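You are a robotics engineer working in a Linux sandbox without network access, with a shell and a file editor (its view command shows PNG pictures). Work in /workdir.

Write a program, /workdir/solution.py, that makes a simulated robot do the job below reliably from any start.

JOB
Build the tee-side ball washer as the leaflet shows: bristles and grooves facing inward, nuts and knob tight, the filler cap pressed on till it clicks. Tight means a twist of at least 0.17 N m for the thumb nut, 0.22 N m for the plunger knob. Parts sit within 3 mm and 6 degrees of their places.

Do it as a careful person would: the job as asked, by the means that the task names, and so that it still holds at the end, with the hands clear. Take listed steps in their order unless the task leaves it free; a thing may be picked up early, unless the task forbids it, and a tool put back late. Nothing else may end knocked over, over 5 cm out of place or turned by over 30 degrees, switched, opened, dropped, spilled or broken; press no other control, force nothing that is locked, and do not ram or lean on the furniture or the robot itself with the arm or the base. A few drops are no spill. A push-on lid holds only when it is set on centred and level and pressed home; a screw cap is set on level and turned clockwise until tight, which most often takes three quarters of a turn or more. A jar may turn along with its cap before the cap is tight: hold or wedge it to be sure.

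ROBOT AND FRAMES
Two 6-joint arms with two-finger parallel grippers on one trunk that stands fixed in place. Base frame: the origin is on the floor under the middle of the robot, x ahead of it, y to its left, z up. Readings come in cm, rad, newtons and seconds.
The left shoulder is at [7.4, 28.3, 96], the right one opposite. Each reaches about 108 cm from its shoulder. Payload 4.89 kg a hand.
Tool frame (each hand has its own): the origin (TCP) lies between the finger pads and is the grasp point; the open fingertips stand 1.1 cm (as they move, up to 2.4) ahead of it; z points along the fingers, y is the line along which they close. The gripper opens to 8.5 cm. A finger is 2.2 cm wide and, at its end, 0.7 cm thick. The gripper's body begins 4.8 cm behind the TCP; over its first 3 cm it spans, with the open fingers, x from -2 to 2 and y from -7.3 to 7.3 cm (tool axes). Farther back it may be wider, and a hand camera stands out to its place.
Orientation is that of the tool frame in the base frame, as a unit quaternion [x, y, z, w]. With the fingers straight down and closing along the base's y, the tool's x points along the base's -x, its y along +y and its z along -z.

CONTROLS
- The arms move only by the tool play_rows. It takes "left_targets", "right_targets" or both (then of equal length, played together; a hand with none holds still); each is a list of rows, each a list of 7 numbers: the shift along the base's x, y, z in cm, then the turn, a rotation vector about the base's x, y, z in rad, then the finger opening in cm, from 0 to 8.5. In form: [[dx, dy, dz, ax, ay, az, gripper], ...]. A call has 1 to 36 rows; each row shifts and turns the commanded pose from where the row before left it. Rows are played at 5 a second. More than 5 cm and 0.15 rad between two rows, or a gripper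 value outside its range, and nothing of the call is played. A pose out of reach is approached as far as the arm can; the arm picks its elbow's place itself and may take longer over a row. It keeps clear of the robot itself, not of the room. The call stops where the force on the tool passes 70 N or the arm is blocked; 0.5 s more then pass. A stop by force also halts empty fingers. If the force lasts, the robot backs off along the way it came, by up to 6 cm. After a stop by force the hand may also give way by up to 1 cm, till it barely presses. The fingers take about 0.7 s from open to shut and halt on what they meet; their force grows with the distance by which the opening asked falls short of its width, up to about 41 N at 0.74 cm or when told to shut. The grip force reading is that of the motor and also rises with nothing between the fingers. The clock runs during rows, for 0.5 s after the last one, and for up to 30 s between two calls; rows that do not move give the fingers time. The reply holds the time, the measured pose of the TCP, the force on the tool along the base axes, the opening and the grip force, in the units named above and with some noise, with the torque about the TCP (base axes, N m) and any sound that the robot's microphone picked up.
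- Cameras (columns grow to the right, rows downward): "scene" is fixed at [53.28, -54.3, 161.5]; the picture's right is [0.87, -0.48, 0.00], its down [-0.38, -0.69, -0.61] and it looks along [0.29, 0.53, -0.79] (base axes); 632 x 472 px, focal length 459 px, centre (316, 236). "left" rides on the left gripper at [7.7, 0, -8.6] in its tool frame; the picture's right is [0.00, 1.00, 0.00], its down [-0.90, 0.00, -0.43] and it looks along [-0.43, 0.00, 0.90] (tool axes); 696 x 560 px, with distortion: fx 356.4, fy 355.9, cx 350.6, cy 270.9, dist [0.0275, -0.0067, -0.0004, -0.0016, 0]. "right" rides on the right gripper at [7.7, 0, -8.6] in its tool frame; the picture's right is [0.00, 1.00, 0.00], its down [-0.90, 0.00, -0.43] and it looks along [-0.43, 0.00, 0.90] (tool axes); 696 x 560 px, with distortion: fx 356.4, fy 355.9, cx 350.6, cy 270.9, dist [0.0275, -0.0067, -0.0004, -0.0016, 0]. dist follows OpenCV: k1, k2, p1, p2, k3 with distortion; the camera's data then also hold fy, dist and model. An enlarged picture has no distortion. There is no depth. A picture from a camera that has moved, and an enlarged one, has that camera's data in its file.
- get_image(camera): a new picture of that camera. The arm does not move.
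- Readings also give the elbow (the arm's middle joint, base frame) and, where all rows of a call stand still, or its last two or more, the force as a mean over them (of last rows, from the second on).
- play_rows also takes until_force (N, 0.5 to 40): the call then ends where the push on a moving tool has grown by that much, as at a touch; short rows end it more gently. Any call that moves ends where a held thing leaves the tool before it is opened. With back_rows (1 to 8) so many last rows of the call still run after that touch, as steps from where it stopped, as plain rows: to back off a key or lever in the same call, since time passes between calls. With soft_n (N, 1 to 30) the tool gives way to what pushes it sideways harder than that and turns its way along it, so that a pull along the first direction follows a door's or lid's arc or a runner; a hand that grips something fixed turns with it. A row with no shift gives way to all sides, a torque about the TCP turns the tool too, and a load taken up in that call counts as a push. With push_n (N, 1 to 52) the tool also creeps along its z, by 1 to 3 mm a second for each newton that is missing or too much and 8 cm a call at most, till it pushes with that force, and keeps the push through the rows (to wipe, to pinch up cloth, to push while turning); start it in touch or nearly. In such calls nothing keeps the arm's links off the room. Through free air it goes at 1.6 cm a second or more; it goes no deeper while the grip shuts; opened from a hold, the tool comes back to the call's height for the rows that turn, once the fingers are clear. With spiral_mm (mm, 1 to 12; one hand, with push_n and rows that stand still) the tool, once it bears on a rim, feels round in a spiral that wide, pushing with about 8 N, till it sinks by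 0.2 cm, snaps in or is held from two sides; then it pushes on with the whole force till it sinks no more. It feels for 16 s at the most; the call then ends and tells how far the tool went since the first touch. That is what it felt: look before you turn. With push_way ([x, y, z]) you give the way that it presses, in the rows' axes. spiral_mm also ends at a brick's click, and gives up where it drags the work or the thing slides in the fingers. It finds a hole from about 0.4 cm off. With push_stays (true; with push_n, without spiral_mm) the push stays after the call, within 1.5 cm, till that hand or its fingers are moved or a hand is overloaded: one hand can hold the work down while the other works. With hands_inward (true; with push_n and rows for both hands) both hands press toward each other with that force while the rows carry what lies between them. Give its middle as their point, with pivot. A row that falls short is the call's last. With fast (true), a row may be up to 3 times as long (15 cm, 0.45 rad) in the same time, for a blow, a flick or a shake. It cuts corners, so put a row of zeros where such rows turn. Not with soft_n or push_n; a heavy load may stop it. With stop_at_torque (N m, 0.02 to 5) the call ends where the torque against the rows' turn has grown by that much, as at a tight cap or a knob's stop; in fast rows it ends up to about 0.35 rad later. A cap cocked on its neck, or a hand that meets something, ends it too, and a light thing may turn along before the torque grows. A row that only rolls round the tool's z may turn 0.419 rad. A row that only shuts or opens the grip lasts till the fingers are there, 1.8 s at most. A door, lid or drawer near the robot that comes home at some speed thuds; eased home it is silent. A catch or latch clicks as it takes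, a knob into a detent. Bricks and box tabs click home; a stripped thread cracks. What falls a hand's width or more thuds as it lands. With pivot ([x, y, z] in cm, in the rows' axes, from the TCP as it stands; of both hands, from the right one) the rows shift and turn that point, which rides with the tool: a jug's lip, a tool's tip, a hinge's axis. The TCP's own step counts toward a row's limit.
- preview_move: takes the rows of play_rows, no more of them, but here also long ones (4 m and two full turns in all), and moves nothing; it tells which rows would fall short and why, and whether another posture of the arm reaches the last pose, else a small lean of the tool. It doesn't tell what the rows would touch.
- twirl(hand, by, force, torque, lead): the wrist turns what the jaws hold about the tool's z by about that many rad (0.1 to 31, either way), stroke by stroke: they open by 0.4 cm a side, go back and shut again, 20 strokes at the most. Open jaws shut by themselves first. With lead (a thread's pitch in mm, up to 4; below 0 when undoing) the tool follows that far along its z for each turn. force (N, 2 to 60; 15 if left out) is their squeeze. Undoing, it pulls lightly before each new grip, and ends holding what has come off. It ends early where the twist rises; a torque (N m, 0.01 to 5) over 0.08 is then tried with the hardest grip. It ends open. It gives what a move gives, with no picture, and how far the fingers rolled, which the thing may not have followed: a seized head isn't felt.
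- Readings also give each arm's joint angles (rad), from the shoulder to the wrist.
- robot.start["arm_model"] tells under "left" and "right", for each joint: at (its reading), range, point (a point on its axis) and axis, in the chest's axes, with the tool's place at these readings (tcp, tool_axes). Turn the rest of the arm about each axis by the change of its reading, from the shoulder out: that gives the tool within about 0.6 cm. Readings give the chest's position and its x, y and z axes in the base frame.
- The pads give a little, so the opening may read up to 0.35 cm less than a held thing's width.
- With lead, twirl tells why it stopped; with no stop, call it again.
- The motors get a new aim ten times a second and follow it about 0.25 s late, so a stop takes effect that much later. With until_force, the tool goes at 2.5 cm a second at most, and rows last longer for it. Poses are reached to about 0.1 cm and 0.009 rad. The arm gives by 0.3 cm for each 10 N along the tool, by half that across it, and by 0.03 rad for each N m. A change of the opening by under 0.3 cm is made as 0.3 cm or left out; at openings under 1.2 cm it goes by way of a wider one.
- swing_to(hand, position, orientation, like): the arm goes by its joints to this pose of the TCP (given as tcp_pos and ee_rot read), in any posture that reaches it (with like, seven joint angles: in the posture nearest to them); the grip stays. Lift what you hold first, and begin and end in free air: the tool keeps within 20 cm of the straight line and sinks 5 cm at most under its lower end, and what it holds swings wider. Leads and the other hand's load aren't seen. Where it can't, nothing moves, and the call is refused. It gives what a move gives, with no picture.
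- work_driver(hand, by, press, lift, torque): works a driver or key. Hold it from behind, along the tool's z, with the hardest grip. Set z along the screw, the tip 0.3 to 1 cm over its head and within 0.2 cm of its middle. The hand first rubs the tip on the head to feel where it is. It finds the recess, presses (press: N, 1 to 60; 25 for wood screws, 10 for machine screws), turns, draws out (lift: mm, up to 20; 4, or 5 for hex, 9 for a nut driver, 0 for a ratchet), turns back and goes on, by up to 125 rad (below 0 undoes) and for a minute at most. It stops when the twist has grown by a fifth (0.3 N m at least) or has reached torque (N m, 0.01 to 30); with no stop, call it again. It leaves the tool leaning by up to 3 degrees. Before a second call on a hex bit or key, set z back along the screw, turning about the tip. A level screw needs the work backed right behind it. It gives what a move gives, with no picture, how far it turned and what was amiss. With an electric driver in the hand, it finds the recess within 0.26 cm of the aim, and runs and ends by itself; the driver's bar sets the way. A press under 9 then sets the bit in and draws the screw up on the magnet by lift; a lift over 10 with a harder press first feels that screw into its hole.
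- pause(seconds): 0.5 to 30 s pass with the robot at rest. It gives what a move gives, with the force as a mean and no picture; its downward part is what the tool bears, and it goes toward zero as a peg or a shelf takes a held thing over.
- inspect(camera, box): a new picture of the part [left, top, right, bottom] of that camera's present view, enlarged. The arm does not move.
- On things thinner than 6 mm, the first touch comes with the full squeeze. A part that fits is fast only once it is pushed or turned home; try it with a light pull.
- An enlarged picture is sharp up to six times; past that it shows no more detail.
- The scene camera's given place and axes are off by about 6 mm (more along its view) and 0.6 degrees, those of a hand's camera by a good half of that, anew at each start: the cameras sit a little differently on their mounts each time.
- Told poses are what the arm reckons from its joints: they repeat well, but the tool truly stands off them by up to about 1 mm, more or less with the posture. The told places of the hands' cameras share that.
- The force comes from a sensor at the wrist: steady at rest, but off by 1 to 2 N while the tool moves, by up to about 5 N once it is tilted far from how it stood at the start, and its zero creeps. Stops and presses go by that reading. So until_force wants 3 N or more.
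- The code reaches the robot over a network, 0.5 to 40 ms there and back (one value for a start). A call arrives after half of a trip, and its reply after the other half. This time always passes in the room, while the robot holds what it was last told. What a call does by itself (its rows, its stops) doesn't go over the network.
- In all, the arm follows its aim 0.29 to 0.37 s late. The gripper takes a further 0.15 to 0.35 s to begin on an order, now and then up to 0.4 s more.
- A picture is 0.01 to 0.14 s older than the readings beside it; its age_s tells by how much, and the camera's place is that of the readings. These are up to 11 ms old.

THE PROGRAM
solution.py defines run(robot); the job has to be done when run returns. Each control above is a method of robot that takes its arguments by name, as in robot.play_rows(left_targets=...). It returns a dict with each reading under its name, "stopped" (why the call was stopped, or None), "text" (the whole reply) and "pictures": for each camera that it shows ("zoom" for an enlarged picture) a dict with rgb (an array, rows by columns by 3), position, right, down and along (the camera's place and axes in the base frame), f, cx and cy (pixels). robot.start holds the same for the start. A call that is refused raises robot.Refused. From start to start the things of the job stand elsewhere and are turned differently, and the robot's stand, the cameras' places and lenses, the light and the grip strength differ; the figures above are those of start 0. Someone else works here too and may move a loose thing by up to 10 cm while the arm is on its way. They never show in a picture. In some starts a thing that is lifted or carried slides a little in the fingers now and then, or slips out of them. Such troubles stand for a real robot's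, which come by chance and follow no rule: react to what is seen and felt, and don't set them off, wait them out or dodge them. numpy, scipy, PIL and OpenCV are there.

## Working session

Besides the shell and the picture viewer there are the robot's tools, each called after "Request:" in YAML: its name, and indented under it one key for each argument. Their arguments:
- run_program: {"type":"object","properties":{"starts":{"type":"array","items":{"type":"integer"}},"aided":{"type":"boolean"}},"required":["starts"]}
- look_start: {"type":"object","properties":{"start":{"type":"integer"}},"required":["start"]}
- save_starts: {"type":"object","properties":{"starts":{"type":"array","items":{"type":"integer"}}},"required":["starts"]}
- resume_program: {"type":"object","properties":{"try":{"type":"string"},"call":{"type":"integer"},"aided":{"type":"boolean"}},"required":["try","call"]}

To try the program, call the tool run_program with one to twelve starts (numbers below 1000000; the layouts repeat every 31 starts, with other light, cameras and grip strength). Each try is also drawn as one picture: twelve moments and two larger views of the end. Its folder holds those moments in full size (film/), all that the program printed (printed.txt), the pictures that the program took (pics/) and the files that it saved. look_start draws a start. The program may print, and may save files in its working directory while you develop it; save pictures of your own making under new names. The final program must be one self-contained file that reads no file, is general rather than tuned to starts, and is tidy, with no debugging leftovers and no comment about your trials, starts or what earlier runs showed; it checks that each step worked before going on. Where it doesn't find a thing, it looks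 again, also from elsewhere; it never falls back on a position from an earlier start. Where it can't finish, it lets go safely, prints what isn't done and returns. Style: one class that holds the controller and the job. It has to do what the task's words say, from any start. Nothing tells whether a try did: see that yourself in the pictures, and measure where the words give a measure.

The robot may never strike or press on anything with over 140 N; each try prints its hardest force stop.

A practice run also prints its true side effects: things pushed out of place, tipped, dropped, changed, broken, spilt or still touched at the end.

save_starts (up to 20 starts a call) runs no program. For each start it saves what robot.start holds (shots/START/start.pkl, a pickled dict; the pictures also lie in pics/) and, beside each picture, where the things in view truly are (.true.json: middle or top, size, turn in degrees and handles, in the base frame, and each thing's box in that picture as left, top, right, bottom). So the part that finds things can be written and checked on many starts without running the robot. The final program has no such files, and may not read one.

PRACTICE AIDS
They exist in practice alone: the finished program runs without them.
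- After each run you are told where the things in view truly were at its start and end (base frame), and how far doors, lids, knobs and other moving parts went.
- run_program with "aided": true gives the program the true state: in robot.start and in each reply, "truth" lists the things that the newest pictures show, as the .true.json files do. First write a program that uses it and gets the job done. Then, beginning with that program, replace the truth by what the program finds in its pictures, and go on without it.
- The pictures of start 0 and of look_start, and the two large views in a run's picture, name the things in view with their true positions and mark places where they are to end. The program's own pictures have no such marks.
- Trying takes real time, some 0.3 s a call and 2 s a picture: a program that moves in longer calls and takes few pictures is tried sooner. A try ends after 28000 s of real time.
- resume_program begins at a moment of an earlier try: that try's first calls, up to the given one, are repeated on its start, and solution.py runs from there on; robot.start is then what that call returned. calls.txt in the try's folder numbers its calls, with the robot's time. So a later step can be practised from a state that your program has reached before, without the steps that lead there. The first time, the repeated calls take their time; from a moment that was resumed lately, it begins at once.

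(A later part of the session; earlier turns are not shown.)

```bash
cd /workdir; cat src/d_arm.py src/e_plan.py
```

```text
# ---------------------------------------------------------------- arm and gripper

CAMERA = frame((7.6, 0, -8.7), (-0.43, 0, 0.903), (-0.903, 0, -0.43))      # in the tool frame
TOOL_LENGTH, WRIST_LINK, SIDE_STEP = 24.2, 10.0, 13.4
STRETCH, ROLL = 80.6, 2.97                      # limits of shoulder-to-wrist distance and last joint
WIDE = 8.5


def posture(hand, at, z):
    """The wrist of an arm whose tool stands at a place and points along z."""
    wrist = at - TOOL_LENGTH * z
    d = wrist - hand.base
    heading = np.arctan2(d[1], d[0]) + hand.side * np.arcsin(min(1, SIDE_STEP / np.hypot(d[0], d[1])))
    ahead = np.array([np.cos(heading), np.sin(heading), 0])
    link = unit(np.cross(z, np.cross(Z, ahead)))
    heel = wrist - WRIST_LINK * link
    stretch = np.hypot((heel - hand.base) @ ahead, heel[2] - hand.base[2])
    return Record(wrist=wrist, heel=heel, link=link, ahead=ahead, stretch=stretch)


def roll_of(hand, T):
    link = posture(hand, T[:3, 3], T[:3, 2]).link
    return float(np.arctan2(np.cross(-link, T[:3, 0]) @ T[:3, 2], -link @ T[:3, 0]))


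def rolled(hand, at, z, roll):
    """The tool pose at which the last joint stands at roll."""
    link = posture(hand, at, z).link
    return frame(at, z, np.sin(roll) * link - np.cos(roll) * np.cross(z, link))


def reaches(hand, T, spare=0.0):
    return (24 < posture(hand, T[:3, 3], T[:3, 2]).stretch < STRETCH - spare
            and abs(roll_of(hand, T)) < ROLL - 0.03 * spare and T[2, 2] < -0.3)


def fingertip(opening):
    """How far the fingertips stand ahead of the TCP."""
    return float(np.sqrt(5.75 ** 2 - (3.7 - (WIDE - opening) / 2) ** 2) - 3.3)


def gripper_boxes(*openings):
    """Boxes in the tool frame that hold the hand at and between these openings, and the room that each wants."""
    tip, inner, outer = max(map(fingertip, openings)), min(openings) / 2, max(openings) / 2
    rows = [(-2.0, 2.0, -7.3, 7.3, -11.0, -7.0, 0.4), (-2.0, 2.0, -3.8, 3.8, -7.0, -5.2, 0.3),
            (-4.2, 4.2, -4.2, 4.2, -20.0, -10.8, 0.5), (2.0, 10.3, -1.8, 1.8, -12.0, -8.6, 0.5),
            (-5.7, -2.0, -2.5, 2.5, -12.4, -8.7, 0.5)]
    for x, thick, back, front, room in ((1.1, 0.7, tip - 0.6, tip, 0), (1.1, 1.3, tip - 4.3, tip - 0.6, 0),
                                        (1.9, 3.2, -7.0, tip - 4.0, 0.2)):
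        rows += [(-x, x, inner, outer + thick, back, front, room), (-x, x, -outer - thick, -inner, back, front, room)]
    rows = np.array(rows)
    low, high = rows[:, 0:6:2], rows[:, 1:6:2]
    signs = np.array([(x, y, z) for x in (-1, 1) for y in (-1, 1) for z in (-1, 1)])
    middle, half = (low + high) / 2, (high - low) / 2
    return Record(middle=middle, half=half, room=rows[:, 6], corners=middle[:, None] + half[:, None] * signs)


def box_distance(points, middle, half):
    if not len(points):
        return 99.0
    out = abs(points - middle) - half
    return float((np.linalg.norm(out.clip(0), axis=1) + out.max(1).clip(None, 0)).min())


def clearance(hand, T, boxes, cloud, enough=3.0):
    """The room between the hand and the cloud, and between the hand and the bench."""
    corners = apply(T, boxes.corners)
    arm = posture(hand, T[:3, 3], T[:3, 2])
    joints = np.array([arm.wrist, arm.heel])
    over_bench = min((corners[..., 2].min(1) - boxes.room).min(), joints[:, 2].min() - 8) - BENCH
    high = cloud[cloud[:, 2] > joints[:, 2].min() - 8 - enough]
    room = min([enough] + [box_distance(high, joint, 0) - 8 for joint in joints])
    low, top = corners.min((0, 1)) - enough, corners.max((0, 1)) + enough
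    cloud = cloud[cloud[:, 2] > low[2]]
    local = apply(inverse(T), cloud[((cloud > low) & (cloud < top)).all(1)])
    for middle, half, wanted in zip(boxes.middle, boxes.half, boxes.room):
        near = local[abs(local[:, 2] - middle[2]) < half[2] + enough]
        room = min(room, box_distance(near, middle, half) - wanted)
    return room, over_bench


def load_clearance(kind, T, cloud, enough=3.0):
    """The room around a carried thing, the bench included."""
    shape = MODELS[kind]
    bottom = apply(T, shape.corners)[:, 2].min()
    near = apply(inverse(T), cloud[cloud[:, 2] > bottom - enough])
    return min(enough, bottom - BENCH, box_distance(near, shape.middle, shape.half))


def glide(hand, A, B, step=4.6, turn=0.14):
    """Poses from A to B, slower at both ends, with the last joint going the direct way."""
    roll_a, roll_b = roll_of(hand, A), roll_of(hand, B)
    lean = swing(A[:3, 2], B[:3, 2])

    def between(s):
        z = pose(turn=lean * s)[:3, :3] @ A[:3, 2]
        return rolled(hand, A[:3, 3] + s * (B[:3, 3] - A[:3, 3]), z, roll_a + s * (roll_b - roll_a))

    probes = [between(s) for s in np.linspace(0, 1, 9)]
    fastest = 8 * max(np.linalg.norm(turn_between(a, b)) for a, b in zip(probes, probes[1:]))
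    count = int(np.ceil(max(np.linalg.norm(B[:3, 3] - A[:3, 3]) / step, fastest / turn) - 0.02))
    if count <= 0:
        return []
    return [between(s) for s in (np.arange(count) + 0.5) / count] + [B]


def line(A, B, step=1.0, turn=0.1):
    """Evenly spaced poses along the straight way from A to B."""
    shift, rotation = B[:3, 3] - A[:3, 3], turn_between(A, B)
    count = max(1, int(np.ceil(max(np.linalg.norm(shift) / step, np.linalg.norm(rotation) / turn))))
    return [shifted(turned(A, rotation * s, A[:3, 3]), shift * s) for s in np.arange(1, count + 1) / count]


def drawn_in(hand, T):
    """The pose, moved toward the shoulder as far as needed to be within reach."""
    at, z, roll = T[:3, 3].copy(), T[:3, 2], roll_of(hand, T)
    for _ in range(40):
        arm = posture(hand, at, z)
        if arm.stretch < STRETCH:
            break
        at -= 0.7 * arm.ahead
    return rolled(hand, at, z, roll)


# ---------------------------------------------------------------- grasps

def grasps(kind, T):
    """Tool poses that take a thing from above or aslant, each with its grip and a cost."""
    part, R = PARTS[kind], T[:3, :3]
    for hold in part.grips:
        at, tip = apply(T, hold.at), fingertip(hold.width)
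        across = [R @ hold.across]
        if part.round:
            first = unit(np.cross(Z, R[:, 2])) if 3 < angle(R[:, 2], Z) < 177 else R[:, 1]
            across = [pose(turn=R[:, 2] * a)[:3, :3] @ first for a in np.radians(np.arange(0, 180, 15))]
        for y in across:
            if abs(y[2]) > 0.5:
                continue
            down = unit(y * y[2] - Z)
            square = [z for z in (R[:, 2], -R[:, 2]) if z[2] < -0.5 and abs(z @ y) < 0.1]
            slants = [pose(turn=y * a)[:3, :3] @ down for a in np.radians(np.arange(-64, 65, 8))]
            for z in square + [z for z in slants if all(angle(z, other) > 4 for other in square)]:
                G = frame(at, z, y)
                slope, steep = G[2, 0], -z[2]
                height = at[2] - BENCH - 0.07 - abs(y[2]) * (hold.width / 2 + 1.4)
                asides = [0.0]
                if abs(slope) > 0.2:
                    asides.append(np.sign(slope) * max(0.0, 1.1 - min(height, 1.0) / (abs(slope) + steep)))
                for aside in set(asides):
                    deepest = min(hold.depth, (height - 1.1 * abs(slope) + aside * slope) / steep)
                    for depth in (deepest, deepest - 0.1, deepest - 0.25, deepest - 0.45):
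                        if depth < min(0.3 * hold.depth, 0.3):
                            break
                        tool = shifted(G, z * (depth - tip) + G[:3, 0] * aside)
                        cost = hold.cost + angle(z, -Z) / 20 + 2 * (1 - depth / hold.depth) + 0.5 * abs(aside)
                        for half_turn in (0, 180):
                            yield Record(tool=tool @ level(0, 0, 0, half_turn), hold=hold, cost=cost, aside=aside)


def forms(kind, T, step=15):
    """The poses that count as the same as T."""
    part, middle = PARTS[kind], MODELS[kind].middle
    if part.round:
        return [T @ level(0, 0, 0, degrees) for degrees in range(0, 360, step)]
    return [T] + [T @ turned(np.eye(4), turn, middle) for turn in part.alike]


def gripped(kind, T, hold):
    """A thing's pose in the tool frame once the pads have centred and squared it."""
    at, across = apply(T, hold.at), T[:3, :3] @ hold.across
    if PARTS[kind].round:
        across = unit(Y - T[:3, 2] * T[1, 2])
    return shifted(turned(T, swing(across, Y * np.sign(across[1])), at), -Y * at[1])


def set_down_attitudes(kind, T, across):
    """The attitudes in which a held thing can be set down, each with a cost: upright is best."""
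    part, axis = PARTS[kind], T[:3, 2]
    ups = [(Z, 0.0)] + [(-Z, 0.0 if any(abs(turn[2]) < 0.1 for turn in part.alike) else 14.0)]
    if part.round:
        sideways, rise = T[:3, :3].T @ unit(np.cross(across, axis)), part.rests[1][2, 2]
        ups += [(side * sideways * np.sqrt(1 - rise ** 2) + Z * rise, 6.0 if axis[2] < -0.5 else 12.0)
                for side in (1, -1)]
    elif part.lean > 50:
        ups = [(up, cost + 3.0) for up, cost in ups if not cost] + [(Y, 12.0), (-Y, 12.0)]
    for up, cost in ups:
        yield turned(T, swing(T[:3, :3] @ up, Z), T[:3, 3]), cost


def handy(hand, kind, rest, cloud):
    """Whether a thing that is to lie on its side could be taken again, aslant from its top end."""
    if abs(rest[2, 2]) > 0.5:
        return True
    top = unit(rest[:3, 2] * (1, 1, 0))
    G = frame(apply(rest, PARTS[kind].grips[0].at) + 2 * (top + Z), -Z - 1.15 * top, np.cross(Z, top))
    return any(reaches(hand, T, 4.0) and min(clearance(hand, T, gripper_boxes(4.5), cloud)) > 0.8
               for T in (G, G @ level(0, 0, 0, 180)))


def jaw_room(hand, T, width, cloud, margins=(2.0, 1.2, 0.7)):
    """The best opening for fingers that stand around a thing, and what the lack of room costs; None if too tight."""
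    best = None
    for margin in margins:
        opening = min(WIDE, width + margin)
        room, over_bench = clearance(hand, T, gripper_boxes(opening), cloud, 1.0)
        cost = 6 * max(0.0, 0.5 - room) + 0.4 * (margins[0] - margin)
        if room > 0.1 and over_bench > 0.04 and (best is None or cost < best.cost):
            best = Record(opening=opening, cost=cost)
        if room > 0.5:
            break
    return best


def picks(hands, thing, cloud, further_cost):
    """The best way to take a thing; further_cost plans what follows a grasp, within a budget."""
    best, rise = None, 5.0 if thing.state == 'racked' else 2.5
    for grasp in sorted(grasps(thing.kind, thing.pose), key=lambda grasp: grasp.cost):
        if best and grasp.cost > best.cost - 0.3:
            break
        G = grasp.tool
        for hand in hands:
            if all(reaches(hand, T, 0.4) for T in (G, shifted(G, Z * rise), shifted(G, -5 * G[:3, 2]))):
                in_hand = gripped(thing.kind, inverse(G) @ thing.pose, grasp.hold)
                cost = grasp.cost + 0.15 * abs(roll_of(hand, G))
                further = further_cost(hand, in_hand, grasp, best.cost - 0.1 - cost if best else 99)
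                jaws = further and jaw_room(hand, G, grasp.hold.width, cloud)
                if jaws and (best is None or cost + further.cost + jaws.cost < best.cost):
                    best = Record(hand=hand, tool=G, hold=grasp.hold, opening=jaws.opening, rise=rise,
                                  cost=cost + further.cost + jaws.cost, then=further)
    return best


def placing(hand, kind, in_hand, hold, seat, cloud, budget=99):
    """The best way to put a held part on its seat: the part's pose, and the height at which to let go."""
    part, best = PARTS[kind], None
    above = BENCH + part.entry - seat[2, 3] + 2.5
    for form in forms(kind, seat):
        P = form @ inverse(in_hand)
        lean = angle(P[:3, 2], -Z)
        if lean > part.lean + 4:
            continue
        cost = lean / 12 + 0.3 * abs(roll_of(hand, P))
        if cost > budget or not reaches(hand, shifted(P, Z * above), 0.2):
            continue
        for height in np.arange(0, part.drop + 0.01, 0.25):
            jaws = jaw_room(hand, shifted(P, Z * height), hold.width, cloud, (0.7,))
            if jaws and cost + jaws.cost + height < budget:
                budget = cost + jaws.cost + height
                best = Record(seat=form, height=height, cost=budget)
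            if cost + height > budget - 0.25:
                break
    return best


def parking(hand, kind, in_hand, hold, T, spots, cloud, budget=99):
    """The best way to set a held thing, now at T, down on one of the spots."""
    best = None
    for attitude, attitude_cost in set_down_attitudes(kind, T, (T @ inverse(in_hand))[:3, 1]):
        P = resting(kind, attitude, hand.base) @ inverse(in_hand)
        lift = max(0.0, 0.08 - clearance(hand, P, gripper_boxes(hold.width), cloud[:0])[1])
        if P[2, 2] > -0.35 or lift > 1.0:
            continue
        rests = [resting(kind, level(0, 0, 0, degrees) @ attitude, np.zeros(2)) for degrees in range(0, 360, 30)]
        for spot, spot_cost in spots:
            far = np.linalg.norm(spot - hand.base[:2])
            least = attitude_cost + spot_cost + 4 * lift + 0.15 * max(0.0, far - 72) * (attitude_cost > 0)
            if least > budget - 0.2 or far > 89 + 20 * np.hypot(*P[:2, 2]):
                continue
            for rest in (shifted(rest, (*spot, 0)) for rest in rests):
                tool = shifted(rest, Z * lift) @ inverse(in_hand)
                cost = least + 0.2 * abs(roll_of(hand, tool))
                if cost < budget - 0.05 and reaches(hand, shifted(tool, Z * 5), 1.0) and handy(hand, kind, rest, cloud):
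                    rooms = (jaw_room(hand, shifted(tool, Z * h), hold.width, cloud, (1.2,)) for h in (0, 5, 10))
                    if all(jaws and jaws.cost < 0.5 for jaws in rooms):
                        best, budget = Record(rest=rest, lift=lift, cost=cost), cost
    return best


def footprint(T, to, margin):
    """The part of the bench that the tub sweeps when it is drawn to a place, with a margin at that end."""
    start, end = (apply(T, ring(oblong(7.5 + m, 6.0 + m, 1.0 + m), 0))[:, :2] for m in (0.6, margin))
    way = to - T[:2, 3]
    cells = place_cell(np.r_[start + unit(way) * 1.2, end + way])[:, ::-1]
    return cv2.fillConvexPoly(np.zeros(CELLS, np.uint8), cv2.convexHull(cells.astype(np.int32)), 1) > 0
```

```bash
cd /workdir; cat src/m_core.py
```

```text
class Washer:
    """The controller and the job."""

    def __init__(self, robot):
        self.robot = robot
        self.reading = robot.start
        chest = pose(robot.start['chest position'], np.array(robot.start['chest axes'], float).T)
        self.hands = []
        for name, side in (('left', 1), ('right', -1)):
            lens = robot.start['pictures'][name]
            self.hands.append(Record(
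                name=name, side=side, base=apply(chest, robot.start['arm_model'][name]['point'][0]),
                opening=WIDE, held=None, mount=Record(error=np.eye(4), bench=None), f=lens['f'],
                centre=np.array([lens['cx'], lens['cy']]), size=np.array(np.shape(lens['rgb'])[1::-1])))
        self.left, self.right = self.hands
        self.things = []                        # each with a kind, a pose and a state
        self.tub = self.block = None
        self.bench = Record(top=np.ones(CELLS, bool), cloud=np.zeros((0, 3)))
        self.lost = []                          # things that are to be sought near where they were last
        self.misses = []                        # places where a close look found nothing
        self.surveys = self.clicks = 0
        self.covered = False

    # ------------------------------------------------------------ moving

    def read(self, hand, what):
        return np.array(self.reading[f'{hand.name}_{what}'], float)

    def tool(self, hand):
        return pose(self.read(hand, 'tcp_pos'), Rotation.from_quat(self.read(hand, 'ee_rot')).as_matrix())

    def rows(self, hand, poses):
        poses = [self.tool(hand), *poses]
        return [[*map(float, b[:3, 3] - a[:3, 3]), *map(float, turn_between(a, b)), float(hand.opening)]
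                for a, b in zip(poses, poses[1:])]

    def send(self, rows, **options):
        """Plays the rows of one or both hands; tells why they stopped, or None."""
        count = max(map(len, rows.values()))
        rows = {f'{name}_targets': r + [[0] * 6 + r[-1][6:]] * (count - len(r)) for name, r in rows.items()}
        for first in range(0, count, 36):
            self.reading = self.robot.play_rows(**{k: r[first:first + 36] for k, r in rows.items()}, **options)
            self.clicks += any(sound in str(self.reading.get('heard')) for sound in ('snap', 'click'))
            if self.reading['stopped']:
                return self.reading['stopped']
        return None

    def play(self, hand, poses, opening=None, **options):
        if opening is not None:
            hand.opening = float(np.clip(opening, 0, WIDE))
        return self.send({hand.name: self.rows(hand, poses or [self.tool(hand)])}, **options)

    def move(self, hand, poses, opening=None, **options):
        """Plays a move that has to run to its end."""
        stopped = self.play(hand, poses, opening, **options)
        if stopped:
            raise RuntimeError(stopped)

    def cloud(self, without=()):
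        """Points on everything that stands on the bench."""
        return np.concatenate([self.bench.cloud] + [apply(thing.pose, MODELS[thing.kind].cloud)
                                                    for thing in self.others(*without)])

    def others(self, *without):
        return [thing for thing in self.things if thing.state != 'held' and not any(thing is w for w in without)]

    def room(self, hand, T, boxes, cloud):
        """The room that the hand and its load have at a pose."""
        room = min(clearance(hand, T, boxes, cloud))
        if hand.held:
            room = min(room, load_clearance(hand.held.kind, T @ hand.held.in_hand, cloud))
        return room

    def route(self, hand, goal, opening):
        """Poses that lead to a goal over everything that stands in the way."""
        start, cloud = self.tool(hand), self.cloud()
        boxes = gripper_boxes(hand.held.hold.width) if hand.held else gripper_boxes(opening, hand.opening)
        ends = [(T[:3, 3], self.room(hand, T, boxes, cloud)) for T in (start, goal)]

        def free(T, ample):
            wanted = min([ample] + [room - 0.15 + 0.25 * np.linalg.norm(T[:2, 3] - at[:2]) for at, room in ends])
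            return reaches(hand, T, -0.5) and self.room(hand, T, boxes, cloud) >= wanted

        for ample in (2.2, 1.0, 0.3):
            for height in [0, *np.arange(min(start[2, 3], goal[2, 3]) + 3, 124, 3.0)]:
                corners = [start, *(drawn_in(hand, shifted(T, Z * (height - T[2, 3])))
                                    for T in (start, goal) if T[2, 3] < height), goal]
                legs = list(zip(corners, corners[1:]))
                if all(free(T, ample) for a, b in legs for T in glide(hand, a, b, 2.0, 0.12)[:-1]):
                    return [T for a, b in legs for T in glide(hand, a, b)]
        raise RuntimeError(f'the {hand.name} hand has no free way')

    def free_fingers(self, hand, opening):
        """Raises a hand till its fingers have room to go to an opening."""
        T, boxes, cloud = self.tool(hand), gripper_boxes(hand.opening, opening), self.cloud()
        if abs(opening - hand.opening) > 0.2:
            rise = next((r for r in range(12) if clearance(hand, shifted(T, Z * r), boxes, cloud)[0] > 0.7), 0)
            if rise:
                self.move(hand, line(T, shifted(T, Z * rise), 1.5))

    def travel(self, hand, goal, opening=None):
        """Takes a hand to a pose, once the other one is out of its way."""
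        other = self.right if hand is self.left else self.left
        if self.tool(other)[1, 3] * other.side < 44 or self.tool(other)[0, 3] > 56:
            self.park(other)
        self.go(hand, goal, opening)

    def go(self, hand, goal, opening=None):
        opening = hand.opening if opening is None or hand.held else opening
        self.free_fingers(hand, opening)
        self.move(hand, self.route(hand, goal, opening) + [goal], opening)
        if np.linalg.norm(self.tool(hand)[:3, 3] - goal[:3, 3]) > 1.0:
            raise RuntimeError(f'the {hand.name} hand fell short')

    def park(self, hand):
        roll = np.clip(roll_of(hand, self.tool(hand)), -2.0, 2.0)
        self.go(hand, rolled(hand, np.array([46.0, 47.0 * hand.side, 108.0]), -Z, roll))

    # ------------------------------------------------------------ looking

    def look(self, hand, at=None, radius=None):
        """A picture without distortion: of the whole view, or enlarged around a place."""
        T, half = self.tool(hand), hand.size / 2
        middle = half
        if at is not None:
            q = apply(inverse(T @ CAMERA), at)
            half = half * np.clip(hand.f * radius * np.linalg.norm(q) / max(q[2], 1) ** 2 / half[1], 1 / 6, 1)
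            middle = np.clip(q[:2] / max(q[2], 1) * hand.f + hand.centre, half, hand.size - half)
        box = [int(round(v)) for v in (*(middle - half), *(middle + half))]
        view = make_view(self.robot.inspect(camera=hand.name, box=box)['pictures']['zoom'], hand.mount)
        fingers = gripper_boxes(float(self.read(hand, 'opening'))).corners[5:]
        view.hidden = [([convex(corners) for corners in fingers], T, 0.06)]
        if hand.held:
            view.hidden.append((MODELS[hand.held.kind].solids, T @ hand.held.in_hand, 0.06))
        return view

    def viewpoint(self, hand, at, distance, unlike=(), roll=None, slant=0.0, without=()):
        """A tool pose from which the camera sees a place, from another side than the given eyes."""
        now, cloud, boxes = self.tool(hand), self.cloud(), gripper_boxes(WIDE)
        wish, keen = (roll_of(hand, now), 0.8) if roll is None else (roll, 5.0)
        outward = unit((at - hand.base) * (1, 1, 0))
        options = []
        for lean in np.radians((0, 16, 32, 46, 58, -16)):
            z = unit(outward * np.sin(lean) - Z * np.cos(lean) + slant * np.cross(Z, outward))
            for turn in (np.clip(wish, -2.8, 2.8), *np.linspace(-2.8, 2.8, 9)):
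                R = rolled(hand, at - z * 10, z, turn)[:3, :3]
                for aside in (0, -0.38, 0.38):
                    ray = R @ unit(np.array([-0.25, aside, 1]))
                    for far in (1, 1.35, 1.8):
                        T = pose(at - ray * distance * far - R @ CAMERA[:3, 3], R)
                        alike = sum(max(0, 36 - angle(ray, at - eye)) / 4 for eye in unlike)
                        options.append(((angle(ray, -Z) / 25) ** 2 + keen * abs(turn - wish) + alike + 4 * (far - 1)
                                        + abs(lean) + np.linalg.norm(T[:3, 3] - now[:3, 3]) / 40, T))
        bodies = [(MODELS[o.kind].solids, o.pose, 0.8) for o in self.others(*without) if o.state != 'loose']
        usable = []
        for _, T in sorted(options, key=lambda option: option[0]):
            if reaches(hand, T, 1.0) and T[2, 3] > BENCH + 8 and self.room(hand, T, boxes, cloud) > 2.2:
                if not screened(at[None] + Z, (T @ CAMERA)[:3, 3], bodies)[0]:
                    return T
                usable.append(T)
        if not usable:
            raise RuntimeError(f'the {hand.name} camera cannot get near enough')
        return usable[0]

    def close_views(self, hand, at, radius, count=2, without=()):
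        views = []
        for _ in range(count):
            eyes = [view.told[:3, 3] for view in views]
            self.travel(hand, self.viewpoint(hand, at, 17 + 0.7 * radius, eyes, without=without), WIDE)
            views.append(self.look(hand, at, radius))
        return views

    def wide_views(self):
        """Four pictures of the whole bench; each further survey takes them from elsewhere."""
        x, slant, shift = ((69, 0.05, 0), (66, 0.12, -6), (73, 0.0, 6))[self.surveys % 3]
        self.surveys += 1
        views = []
        for places in ((44, -16), (15, -45)):
            rows = {}
            for hand, y in zip(self.hands, places):
                goal = frame((x, y + shift, 121), (slant, 0, -1), Y)
                opening = hand.opening if hand.held else WIDE
                self.free_fingers(hand, opening)
                way, hand.opening = self.route(hand, goal, opening), opening
                rows[hand.name] = self.rows(hand, way + [goal])
            self.send(rows)
            views += [self.look(hand) for hand in self.hands]
        for k, hand in enumerate(self.hands):
            hand.mount.bench = np.mean([bench_colour(view) for view in views[k::2]], 0)
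        return views

    def add(self, kind, T, state):
        self.things.append(Record(kind=kind, pose=T, state=state, seat=None, doubted=False))
        return self.things[-1]

    def forget(self, thing):
        self.things = [other for other in self.things if other is not thing]

    def lose(self, thing):
        self.forget(thing)
        self.lost.append(thing)

    def standing(self, views, kind, others=(), least=0.4):
        """The pose of the tub or the brush block, which stand level on the bench; None if it isn't seen."""
        shape, starts = MODELS[kind], []
        turns = [level(0, 0, 0, degrees) for degrees in range(0, 360 // len(PARTS[kind].twins), 5)]
        for _, T in sightings(views, kind, self.bench.top, others)[:2]:
            starts += silhouette_search(views, kind, apply(T, shape.middle), 4.0, turns, [BENCH + shape.middle[2]],
                                        others)
        chosen = []
        for _, T in sorted(starts, key=lambda start: -start[0]):
            if len(chosen) < 4 and all(apart(kind, T, other) > 18 or np.linalg.norm(T[:3, 3] - other[:3, 3]) > 3
                                       for other in chosen):
                chosen.append(T)
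        results = [fit(views, kind, T @ pose(turn=twin), ON_BENCH, (1.0, 0.8, 0.6, 0.4, 0.3, 0.2), others)
                   for T in chosen for twin in PARTS[kind].twins]
        best = max(results, key=lambda result: result.evidence, default=None)
        return best.pose if best and best.found > least else None

    @staticmethod
    def carry(stand, riders, T):
        for thing in riders:
            thing.pose = T @ inverse(stand.pose) @ thing.pose
        stand.pose = T

    def set_tub(self, T):
        self.carry(self.tub, [thing for thing in self.things if thing.state == 'fitted'], T)

    def calibrate(self, hand):
        """Finds how the hand's camera truly sits, from views of the tub all round."""
        at, views = apply(self.tub.pose, (0, 0, FLANGE + 0.5)), []
        for distance, roll, slant in ((21, -2.4, 0), (30, -1.2, 0.5), (21, 0, -0.5), (30, 1.2, 0.5), (21, 2.4, 0)):
            eyes = [view.told[:3, 3] for view in views[-1:]]
            self.travel(hand, self.viewpoint(hand, at, distance, eyes, roll, slant * hand.side, [self.tub]), WIDE)
            views.append(self.look(hand, at, 9.5))
        start, results = self.standing(views, 'tub', self.others(self.tub), 0), []
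        for twin in () if start is None else PARTS['tub'].twins:
            hand.mount.error, before = hand.mount.error.copy(), hand.mount.error
            results.append(fit(views, 'tub', start @ pose(turn=twin), ON_BENCH,
                               (1.0, 0.7, 0.5, 0.35, 0.25, 0.15, 0.1, 0.07, 0.05, 0.04, 0.04),
                               self.others(self.tub), mount=hand.mount))
            results[-1].error, hand.mount.error = hand.mount.error, before
        best = max(results, key=lambda result: result.found, default=None)
        if best is None or best.found < 0.6:
            raise RuntimeError('the tub does not show clearly')
        hand.mount.error = best.error
        self.set_tub(best.pose)
        return best

    def take_stock(self, views):
        """Finds the loose parts in the wide views."""
        self.things = [thing for thing in self.things if thing.state != 'loose']
        self.bench = surroundings(views, self.others())
        area = morph(self.bench.top, cv2.MORPH_ERODE, 1.0)
        for kind in ('cover', 'gasket', 'paddle', 'strip', 'rail', 'knob', 'bumper', 'cap', 'nut'):
            wanted = sum(k == kind for k, _ in STEPS) - sum(thing.kind == kind for thing in self.things)
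            if wanted <= 0:
                continue
            ranked, others = [], self.others()
            for score, T in sightings(views, kind, area, others)[:wanted + 2]:
                result = recognise(views, kind, T, 0.8, others, ('flat',))
                at = apply(T, MODELS[kind].middle)
                score -= 0.2 * sum(k == kind and np.linalg.norm((at - p)[:2]) < 1.5 for k, p in self.misses)
                ranked.append((score + 0.5 * result.overlap, result.pose) if result else (score, T))
            for score, T in sorted(ranked, key=lambda item: -item[0])[:wanted]:
                if score > 0.25:
                    self.add(kind, T, 'loose')

    def nearer_hand(self, at):
        return min(self.hands, key=lambda hand: np.linalg.norm((at - hand.base)[:2]) - 6 * (hand is self.right))

    def locate(self, thing):
        """Measures a loose thing from near by; tells whether it is there."""
        shape, others = MODELS[thing.kind], self.others(thing)
        at = apply(thing.pose, shape.middle)
        if thing.state == 'astray':
            homes = [stand.pose @ T for stand, places in ((self.block, RACKED), (self.tub, STEPS))
                     for kind, T in places if kind == thing.kind]
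            views = self.close_views(self.nearer_hand(at), at, 1.2 * shape.radius + 3, 3, [thing])
            result = recognise(views, thing.kind, thing.pose, 1.5 + 0.2 * shape.radius, others,
                               ('flat', 'leaning', 'tumbled'),
                               [T for T in homes if np.linalg.norm((T[:3, 3] - at)[:2]) < 3])
        else:
            views = self.close_views(self.nearer_hand(at), at, shape.radius + 2.5, 2, [thing])
            result = recognise(views, thing.kind, thing.pose, 1.6, others, ('flat', 'leaning'))
        if result:
            thing.pose = settled(thing.kind, result.pose)
        return result

    def hunt(self, kind, place):
        """Seeks a thing that may lie anyhow, and on anything, around a place; None if it isn't there."""
        at = np.r_[place[:2], BENCH + 4]
        views = self.close_views(self.nearer_hand(at), at, 22, 3)
        for point in glimpses(views, kind, at, self.bench.top, self.others())[:2]:
            thing = self.add(kind, pose(point - MODELS[kind].middle), 'astray')
            if self.locate(thing):
                for seat in (seat for k, seat in STEPS if k == kind):
                    off = inverse(self.tub.pose @ seat) @ thing.pose
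                    if np.hypot(*off[:2, 3]) < 0.4 and angle(off[:3, 2], Z) < 6 and (PARTS[kind].round or off[0, 0] > 0.9):
                        thing.state, thing.seat = 'fitted', seat
                return thing
            self.forget(thing)
        return None

    def find(self, kind):
        """A thing of this kind that is still to be fitted, with its pose measured."""
        for places in ((), [self.tub.pose[:3, 3]], [self.block.pose[:3, 3]], ()):
            for thing in [t for state in ('astray', 'racked', 'loose') for t in self.things
                          if t.kind == kind and t.state == state]:
                if thing.state == 'racked' or self.locate(thing):
                    return thing
                self.misses.append((kind, apply(thing.pose, MODELS[kind].middle)))
                self.forget(thing)
                places = [self.misses[-1][1], *places]
            for place in places:
                thing = self.hunt(kind, place)
                if thing:
                    return thing
            self.take_stock(self.wide_views())
        raise RuntimeError(f'the {PARTS[kind].name} is not to be seen')

    def get_bearings(self):
        """Finds the tub and the brush block, sets the cameras right and finds the other parts."""
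        for _ in range(3):
            views = self.wide_views()
            tub = self.standing(views, 'tub')
            rack = None if tub is None else self.standing(views, 'rack', [Record(kind='tub', pose=tub)])
            if rack is not None:
                break
        else:
            raise RuntimeError('the tub or the brush block is not to be seen')
        self.things = []
        self.tub = self.add('tub', tub, 'standing')
        self.block = block = self.add('rack', rack, 'standing')
        self.bench = surroundings(views, self.others())
        for hand in self.hands[::-1]:
            self.calibrate(hand)
        at = apply(rack, (0, 0, 9))
        close = self.close_views(self.nearer_hand(at), at, 14, without=[block])
        rack = fit(close, 'rack', rack, ON_BENCH, (0.8, 0.6, 0.4, 0.3, 0.2, 0.12), [self.tub]).pose
        block.kind, block.pose = 'block', rack
        for kind, T in RACKED:
            self.add(kind, rack @ T, 'racked')
        self.take_stock(views)
```

```bash
cd /workdir; cat src/n_job.py
```

```text
    # ------------------------------------------------------------ taking and setting down

    def grip_holds(self, hand):
        return -0.6 < self.read(hand, 'opening') - hand.held.hold.width < 0.3

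    def take(self, thing, pick):
        """Looks once more from just above a thing, grips it and lifts it."""
        hand, shape, name = pick.hand, MODELS[thing.kind], PARTS[thing.kind].name
        top = apply(thing.pose, shape.corners)[:, 2].max()
        back = np.clip(top - pick.tool[2, 3] + 3.5, 3.5, 6.0)
        self.travel(hand, shifted(pick.tool, -back * pick.tool[:3, 2]), pick.opening)
        view = self.look(hand, apply(thing.pose, shape.middle), shape.radius + 1.0)
        seen = fit([view], thing.kind, thing.pose, (0.15, 0.15, 0.02, 0.015, 0.015, 0.04), FINE, self.others(thing))
        if seen.found < 0.55:
            raise RuntimeError(f'the {name} is not where it was')
        goal, thing.pose = seen.pose @ inverse(thing.pose) @ pick.tool, seen.pose
        near = shifted(goal, -1.0 * goal[:3, 2])
        self.move(hand, line(self.tool(hand), near, 0.5) + line(near, goal, 0.35) + [goal], until_force=7)
        self.aim(hand, goal)
        self.move(hand, [], 0)
        thing.in_hand = thing.as_taken = gripped(thing.kind, inverse(self.tool(hand)) @ thing.pose, pick.hold)
        thing.hold, thing.state, hand.held = pick.hold, 'held', thing
        if not self.grip_holds(hand):
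            self.let_go(hand, 'loose', pick.opening - pick.hold.width)
            raise RuntimeError(f'the fingers have no good hold of the {name}')
        self.move(hand, line(self.tool(hand), shifted(self.tool(hand), Z * pick.rise), 1.0))

    def aim(self, hand, goal, point=(0, 0, 0), within=0.055):
        """Brings a point of the tool frame to its place as closely as the arm can."""
        for _ in range(3):
            T = self.tool(hand)
            off = apply(goal, point) - apply(T, point)
            if np.linalg.norm(turn_between(T, goal)) > 0.012:
                self.move(hand, line(T, goal) + [goal])
            elif abs(off).max() > within:
                self.move(hand, [shifted(T, off)] * 2)
            else:
                break

    def measure_load(self, hand):
        """Finds how the held thing sits between the pads, where it may have slid down or tipped."""
        thing, T = hand.held, self.tool(hand)
        shape, start = MODELS[thing.kind], T @ thing.as_taken
        view = self.look(hand, apply(start, shape.middle), shape.radius + 1.2)
        view.hidden.pop()
        pivot, firm = apply(start, thing.hold.at), (0.15, 0.1, 0.01, 0.005, 0.004 * shape.radius, 0.015)
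        guesses = [(start, firm, FINE), (T @ thing.in_hand, firm, FINE)]
        for slide in np.arange(0, min(3.1, 0.5 + 0.5 * shape.radius), 0.3):
            for tip in (0, -0.2, 0.2):
                guesses.append((shifted(turned(start, T[:3, 1] * tip, pivot), -Z * slide),
                                (0.2, 0.1, 0.15, 0.005, 0.1 if tip or shape.radius < 5 else 0.03, 0.015),
                                (0.6, 0.4) + FINE if tip else FINE))
        results = [fit([view], thing.kind, *guess, self.others(), T[:3, :3], pivot) for guess in guesses]
        most = max(result.count for result in results)

        def merit(result):
            aside = np.linalg.norm((apply(result.pose, shape.middle) - apply(start, shape.middle))[:2])
            tipped_by = np.linalg.norm(turn_between(start, result.pose))
            return (result.found * min(1, result.count / (0.6 * most + 0.1)) - 3 * result.gap
                    - 0.5 * min(aside, 0.4) - 0.5 * min(tipped_by, 0.1) + 0.08 * (result is results[0]))

        best = max(results, key=merit)
        if best.found < 0.45 or not self.grip_holds(hand):
            raise RuntimeError(f'the {PARTS[thing.kind].name} does not sit well in the hand')
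        thing.in_hand = inverse(T) @ best.pose

    def let_go(self, hand, state, margin, back=3.0):
        """Opens the fingers a little and draws them off the thing."""
        thing, T = hand.held, self.tool(hand)
        thing.pose, thing.state, hand.held = T @ thing.in_hand, state, None
        self.play(hand, [], thing.hold.width + margin)
        self.move(hand, line(self.tool(hand), shifted(self.tool(hand), -back * T[:3, 2]), 1.0))

    def free_spots(self, thing, keep_free=None):
        """Clear places on the bench within easy reach, each with a cost, the best first."""
        radius, taken = np.hypot(*np.sort(MODELS[thing.kind].half)[1:]), np.zeros(CELLS, bool)
        taken[tuple(place_cell(self.cloud([thing])).T)] = True
        if keep_free is not None:
            taken |= keep_free
        room, inside = (CELL * cv2.distanceTransform(mask.astype(np.uint8), cv2.DIST_L2, 5)
                        for mask in (~taken, self.bench.top))
        cells = np.argwhere((room > radius + 1.2) & (inside > radius + 3))
        cells = cells[(cells % 8 == 0).all(1)]
        places, where = cell_place(cells), tuple(cells.T)
        cost = 0.4 * (radius + 5 - room[where]).clip(0) + 0.3 * (radius + 7 - inside[where]).clip(0)
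        cost += 0.3 * (radius + 17 - np.linalg.norm(places - self.tub.pose[:2, 3], axis=1)).clip(0)
        cost += 0.06 * np.linalg.norm(places - thing.pose[:2, 3], axis=1)
        workers = [hand for hand in self.hands if self.works_at(hand, self.tub.pose[:2, 3])] or self.hands
        cost += np.min([np.linalg.norm(places - hand.base[:2], axis=1) - 85 for hand in workers], 0).clip(0)
        spots = []
        for k in np.argsort(cost):
            if len(spots) < 40 and all(np.linalg.norm(places[k] - place) > 4 for place, _ in spots):
                spots.append((places[k], cost[k]))
        return spots

    def set_down(self, hand, keep_free=None):
        """Sets the held thing down on a clear place, upright if the grip allows it."""
        thing = hand.held
        thing.pose = self.tool(hand) @ thing.in_hand
        way = parking(hand, thing.kind, thing.in_hand, thing.hold, thing.pose, self.free_spots(thing, keep_free),
                      self.cloud())
        if way is None:
            raise RuntimeError(f'there is no place to set the {PARTS[thing.kind].name} down')
        goal = shifted(way.rest, Z * way.lift) @ inverse(thing.in_hand)
        self.travel(hand, shifted(goal, Z * 2.0))
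        near = shifted(goal, Z * 0.6)
        self.play(hand, line(self.tool(hand), near, 0.5) + line(near, goal, 0.1), until_force=3)
        self.let_go(hand, 'loose', 1.2, 4.0)
        thing.pose = way.rest

    def bring_near(self, thing, keep_free=None):
        """Moves a thing to where it is easier to take, and turns it nearer to upright."""
        spots, cloud, rest = self.free_spots(thing, keep_free), self.cloud(), self.cloud([thing])
        pick = picks(self.hands, thing, cloud, lambda hand, in_hand, grasp, budget:
                     parking(hand, thing.kind, in_hand, grasp.hold, thing.pose, spots, rest, budget))
        if pick is None:
            raise RuntimeError(f'neither hand can take the {PARTS[thing.kind].name}')
        self.take(thing, pick)
        self.measure_load(pick.hand)
        self.set_down(pick.hand, keep_free)

    # ------------------------------------------------------------ the tub

    def works_at(self, hand, place):
        return np.linalg.norm(place - hand.base[:2]) < 81

    def best_stand(self):
        """The best place for the tub within the arms' reach, and the loose things in its way."""
        here, best = self.tub.pose[:2, 3], None
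        loose = [thing for thing in self.things if thing.state == 'loose']
        fixed = tuple(place_cell(self.cloud([self.tub, *loose])).T)
        cells = [tuple(place_cell(apply(thing.pose, MODELS[thing.kind].cloud)).T) for thing in loose]
        top = morph(self.bench.top, cv2.MORPH_ERODE, 3.0)
        for place in [here, *(np.array((x, y)) for x in np.arange(66, 88, 1.5) for y in np.arange(-12, 28, 1.5))]:
            far = [max(0.0, np.linalg.norm(place - hand.base[:2]) - 80) for hand in self.hands]
            cost = 3 * far[0] + min(1.5 * far[1], 7.0)
            if place is not here:
                cost += 2.5 + 0.08 * np.linalg.norm(place - here)
            if (far[0] > 1 and place is not here) or (best and cost > best.cost):
                continue
            in_way = []
            if place is not here:
                swept = footprint(self.tub.pose, place, 1.5)
                if swept[fixed].any() or (swept & ~top).any():
                    continue
                swept = footprint(self.tub.pose, place, 3.5)
                in_way = [thing for thing, where in zip(loose, cells) if swept[where].any()]
                cost += 1.5 * len(in_way) + swept[fixed].any()
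            if best is None or cost < best.cost:
                best = Record(place=place, in_way=in_way, cost=cost)
        return best

    def draw_tub(self, place):
        """Pinches a wall of the tub and slides it over the bench."""
        hand, T, way = self.left, self.tub.pose, np.r_[place - self.tub.pose[:2, 3], 0]
        cloud, options = self.cloud([self.tub]), []
        for side in (1, -1):
            for lean in (0, -10, 10, -20, 20, -28, 28):
                for facing in (1, -1):
                    z = pose(turn=Y * np.radians(lean))[:3, :3] @ -Z
                    G = T @ frame(np.array([0, side * 3.93, FLANGE - 0.8]) - 0.3 * z, z, facing * Y)
                    poses = [G, shifted(G, way), shifted(G, -5 * G[:3, 2])]
                    if all(reaches(hand, P, 0.3) and clearance(hand, P, gripper_boxes(4.6), cloud)[0] > 1 for P in poses):
                        options.append((abs(lean) / 5 - side * T[:3, 1] @ unit(way) + abs(roll_of(hand, G)) / 4, G))
        if not options:
            raise RuntimeError('the tub is out of reach')
        G = min(options, key=lambda option: option[0])[1]
        self.travel(hand, shifted(G, -7 * G[:3, 2]), 4.6)
        self.examine(hand)
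        G = self.tub.pose @ inverse(T) @ G
        self.move(hand, line(self.tool(hand), G, 0.5), until_force=8)
        self.move(hand, [], 0)
        stopped = self.play(hand, line(self.tool(hand), shifted(self.tool(hand), way), 0.5), until_force=25)
        self.set_tub(shifted(self.tub.pose, (self.tool(hand)[:3, 3] - G[:3, 3]) * (1, 1, 0)))
        self.play(hand, [], 4.6)
        self.move(hand, line(self.tool(hand), shifted(self.tool(hand), -6 * G[:3, 2]), 1.0))
        self.calibrate(hand)
        if stopped:
            raise RuntimeError('the tub did not slide freely')

    def fitted(self, kind):
        return next((thing for thing in self.things if thing.kind == kind and thing.state == 'fitted'), None)

    def examine(self, hand):
        """A picture of the washer's top; its place is brought up to date from the tub or, later, the cover."""
        view = self.look(hand, apply(self.tub.pose, Z * FLANGE), 10.0)
        lead = self.fitted('cover') if self.covered else self.tub
        seen = fit([view], lead.kind, lead.pose, (0.3, 0.3, 0.04, 0.002, 0.002, 0.03), (0.4,) + FINE,
                   self.others(lead))
        if seen.found < 0.55:
            raise RuntimeError('the tub is not where it was')
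        T = seen.pose @ inverse(lead.pose) @ self.tub.pose
        top = apply(T, Z * (FLANGE + 2 * self.covered))
        self.set_tub(level(top[0], top[1], BENCH, yaw_of(T)))
        return view

    def bring_tub_near(self):
        for _ in range(8):
            stand = self.best_stand()
            if np.linalg.norm(stand.place - self.tub.pose[:2, 3]) < 1.0:
                return
            if stand.in_way:
                thing = stand.in_way[0]
                if self.locate(thing):
                    self.bring_near(thing, footprint(self.tub.pose, stand.place, 6.0))
                else:
                    self.take_stock(self.wide_views())
            else:
                self.draw_tub(stand.place)

    # ------------------------------------------------------------ fitting

    def fetch(self, kind, seat):
        """Takes a part in a grip with which it can be put on its seat; tells with which hand."""
        for _ in range(6):
            thing = self.find(kind)
            if thing.state == 'fitted':
                raise RuntimeError(f'the {PARTS[kind].name} is on a seat already')
            cloud, rest = self.cloud(), self.cloud([thing])
            pick = picks(self.hands, thing, cloud, lambda hand, in_hand, grasp, budget:
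                         None if PARTS[kind].round and grasp.aside else
                         placing(hand, kind, in_hand, grasp.hold, self.tub.pose @ seat, rest, budget))
            if pick:
                self.take(thing, pick)
                return pick.hand
            self.bring_near(thing)
        raise RuntimeError(f'no grip is found for the {PARTS[kind].name}')

    def seated(self, view, thing):
        """The pose of a part that is down on its seat, where it has some play; None if it doesn't show."""
        seen = fit([view], thing.kind, self.tub.pose @ thing.seat, (0.1, 0.1, 1e-3, 1e-4, 1e-4, 0.05), FINE,
                   self.others(thing))
        return seen.pose if seen.found > 0.6 else None

    def seat_in(self, view, kind, seat):
        """Where a seat truly is, given the play of the part that carries it."""
        T, base = self.tub.pose @ seat, self.fitted(PARTS[kind].base)
        seen = None if base is None else self.seated(view, base)
        if seen is not None:
            carried = seen @ inverse(base.seat) @ seat
            T = shifted(T, (carried - T)[:3, 3].clip(-0.2, 0.2) * (1, 1, 0))
        return T

    def line_up(self, hand, seat):
        """Brings the held part over its seat; tells its pose when seated and the height at which to let go."""
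        thing, part = hand.held, PARTS[hand.held.kind]
        rise = part.entry - seat[2, 3]

        def plan(T):
            way = placing(hand, thing.kind, thing.in_hand, thing.hold, T, self.cloud())
            if way is None:
                raise RuntimeError(f'the {part.name} cannot be put in as it is held')
            return way

        self.measure_load(hand)
        hover = shifted(plan(self.tub.pose @ seat).seat, Z * (rise + 2.5)) @ inverse(thing.in_hand)
        aside = apply(thing.in_hand, MODELS[thing.kind].corners)[:, 0].max() * (part.lean < 50)
        top = max(0.0, self.height() - part.entry - 1.0)
        self.travel(hand, drawn_in(hand, shifted(hover, Z * top - aside * unit(hover[:3, 0] * (1, 1, 0)))))
        self.measure_load(hand)
        way = plan(self.seat_in(self.examine(hand), thing.kind, seat))
        thing.seat = seat
        self.go(hand, shifted(way.seat, Z * (rise + 2.2)) @ inverse(thing.in_hand))
        return way

    def height(self):
        """The height of the washer as it stands."""
        return max(apply(thing.pose, MODELS[thing.kind].corners)[:, 2].max() for thing in self.things
                   if thing.state == 'fitted' or thing is self.tub) - BENCH

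    def lower(self, hand, to, force, step=0.1):
        """Moves a hand to a pose below it unless it meets a force; tells whether it did."""
        stopped = self.play(hand, line(self.tool(hand), to, step), until_force=force)
        if hand.held and not self.grip_holds(hand):
            raise RuntimeError(f'the {PARTS[hand.held.kind].name} has left the hand')
        return bool(stopped)

    def sink(self, hand, depth, force, step=0.1):
        return self.lower(hand, shifted(self.tool(hand), -Z * depth), force, step)

    def slip_on(self, hand, way, tries):
        """Lowers the held part into its slot or on to its stud, trying around the aim; tells whether it went."""
        thing, part = hand.held, PARTS[hand.held.kind]
        rim = shifted(way.seat, Z * (BENCH + part.entry - way.seat[2, 3])) @ inverse(thing.in_hand)
        foot = apply(thing.in_hand, 2 * MODELS[thing.kind].middle * (way.seat[2, 2] < 0))
        early = self.lower(hand, shifted(rim, Z * 0.5), 5, 0.3)
        above = (self.tool(hand) - rim)[2, 3] + 0.7 if early else 0.5
        offsets = sorted(((x, y) for x in range(-3, 4) for y in range(-3, 4)), key=lambda p: np.hypot(*p))
        for offset in offsets[:tries]:
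            self.move(hand, [shifted(self.tool(hand), Z * (above - (self.tool(hand) - rim)[2, 3]))])
            self.aim(hand, shifted(rim, way.seat[:3, :2] @ offset * 0.1 + Z * above), foot)
            if not self.sink(hand, above + part.bite, 5):
                return True
            above = max(above, (self.tool(hand) - rim)[2, 3] + 0.55)
        self.move(hand, line(self.tool(hand), shifted(self.tool(hand), Z * 2.5), 1.0))
        return False

    def put_on(self, kind, seat):
        """Fetches a part, unless a hand has it already, and lets it down on its seat."""
        hand = next((hand for hand in self.hands if hand.held), None) or self.fetch(kind, seat)
        thing = hand.held
        for tries in (9, 21):
            way = self.line_up(hand, seat)
            if self.slip_on(hand, way, tries):
                break
            thing.seat = None
        else:
            raise RuntimeError(f'the {PARTS[kind].name} does not go on')
        depth = (self.tool(hand) - shifted(way.seat, Z * way.height) @ inverse(thing.in_hand))[2, 3]
        self.sink(hand, depth, *((10, 0.5) if depth > 3 else (5, 0.15)))
        self.let_go(hand, 'fitted', 0.7)
        thing.pose, thing.doubted = self.tub.pose @ seat, False
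        return thing

    # ------------------------------------------------------------ driving home

    def stand_over(self, at, opening):
        """Takes a hand to a little above a place on the washer, fingers down; tells which hand."""
        cloud, boxes = self.cloud(), gripper_boxes(opening)
        for hand in sorted(self.hands, key=lambda hand: np.linalg.norm(self.tool(hand)[:3, 3] - at)):
            roll = np.clip(roll_of(hand, self.tool(hand)), -2.8, 2.8)
            for rise in np.arange(4.5, 12):
                T = rolled(hand, at + Z * rise, -Z, roll)
                if reaches(hand, T) and min(clearance(hand, T, boxes, cloud)) > 1.2:
                    self.travel(hand, T, opening)
                    return hand
        raise RuntimeError('the washer is out of reach')

    def gauge(self, hand, thing):
        """Measures a part that was put on; tells how far its highest side stands above its seat."""
        part, shape = PARTS[thing.kind], MODELS[thing.kind]
        view = self.examine(hand)
        seat = self.seat_in(view, thing.kind, thing.seat)
        others = self.others(thing)
        spread = (0.04, 0.04, 0.5, *[0.002 if part.round or part.lean > 50 else 0.03] * 2, 0.05)
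        best = None
        for height in np.arange(0, part.entry - thing.seat[2, 3] + 0.2, 0.4):
            seen = fit([view], thing.kind, shifted(seat, Z * height), spread, FINE, others)
            if best is None or seen.evidence > best.evidence:
                best = seen
            if best.found > 0.85:
                break
        if best.found < 0.55 or colour_share(view, thing.kind, best.pose, others) < 0.08:
            if thing.doubted:
                self.lose(thing)
            thing.doubted = True
            raise RuntimeError(f'the {part.name} is not on its seat')
        height = max(((best.pose - seat) @ (x, y, 0, 1))[2] for x, y in part.presses)
        down = self.seated(view, thing) if height < 0.25 else None
        thing.pose = best.pose if down is None else down
        return height

    def top_of(self, thing):
        return apply(thing.pose, Z * 2 * MODELS[thing.kind].middle[2])

    def press(self, thing, force):
        """Presses on the highest side of a part with the shut fingers."""
        points = [apply(thing.pose, (x, y, 0)) for x, y in PARTS[thing.kind].presses]
        at, own = max(points, key=lambda point: point[2]), apply(thing.pose, MODELS[thing.kind].cloud)
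        at[2] = own[np.linalg.norm((own - at)[:, :2], axis=1) < 0.8, 2].max()
        hand = self.stand_over(at, 0)
        start, cloud, boxes = self.tool(hand), self.cloud([thing]), gripper_boxes(0)
        poses = [rolled(hand, at + Z * (fingertip(0) + 0.6), -Z, roll) for roll in np.linspace(-2.8, 2.8, 15)]
        goal = max(poses, key=lambda T: clearance(hand, shifted(T, -Z), boxes, cloud, 0.8)[0]
                   - 0.02 * abs(roll_of(hand, T) - roll_of(hand, start)))
        self.go(hand, shifted(goal, Z * (start - goal)[2, 3]))
        self.move(hand, line(self.tool(hand), goal, 0.5), until_force=8)
        self.aim(hand, goal)
        self.sink(hand, thing.pose[2, 3] - BENCH - thing.seat[2, 3] + 1.0 + 0.04 * force, force)
        self.move(hand, line(self.tool(hand), shifted(self.tool(hand), Z * 3), 1.0))

    def press_home(self, thing):
        """Sees to it that a part is down on its seat; the cap has to click."""
        cap, clicks = thing.kind == 'cap', self.clicks
        for tried, force in enumerate((28, 40, 40, None) if cap else (10, 20, 20, None)):
            height = self.gauge(self.stand_over(self.top_of(thing), 5.0), thing)
            if height < (0.3 if tried else 0.22) and (not cap or self.clicks > clicks or force is None):
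                return
            if force:
                self.press(thing, force)
        thing.state = 'astray'
        raise RuntimeError(f'the {PARTS[thing.kind].name} does not go home')

    def screw_down(self, thing):
        """Turns a nut or the knob down its thread till it is tight."""
        part, hold = PARTS[thing.kind], PARTS[thing.kind].grips[0]
        hand, tight = self.stand_over(self.top_of(thing), hold.width + 1.4), False
        for _ in range(8):
            height = self.gauge(hand, thing)
            if tight and height < 0.2:
                return
            at = apply(thing.pose, hold.at) + Z * (fingertip(hold.width) - hold.depth + 0.15)
            goal = rolled(hand, at, -Z, roll_of(hand, self.tool(hand)))
            self.move(hand, line(self.tool(hand), goal, 0.4) + [goal], until_force=7)
            self.aim(hand, goal)
            self.reading = self.robot.twirl(hand=hand.name, by=15.0, force=15, torque=part.torque,
                                            lead=10 * part.pitch)
            tight = 'torque asked' in str(self.reading['stopped'])
            self.move(hand, line(self.tool(hand), shifted(self.tool(hand), Z * 2.0), 1.0), hold.width + 1.4)
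        raise RuntimeError(f'the {part.name} does not come tight')

    def fit_part(self, kind, seat):
        thing = next((thing for thing in self.things if thing.state == 'fitted' and thing.seat is seat), None)
        thing = thing or self.put_on(kind, seat)
        if PARTS[kind].pitch:
            self.screw_down(thing)
        else:
            self.press_home(thing)
        self.covered |= kind == 'cover'
```

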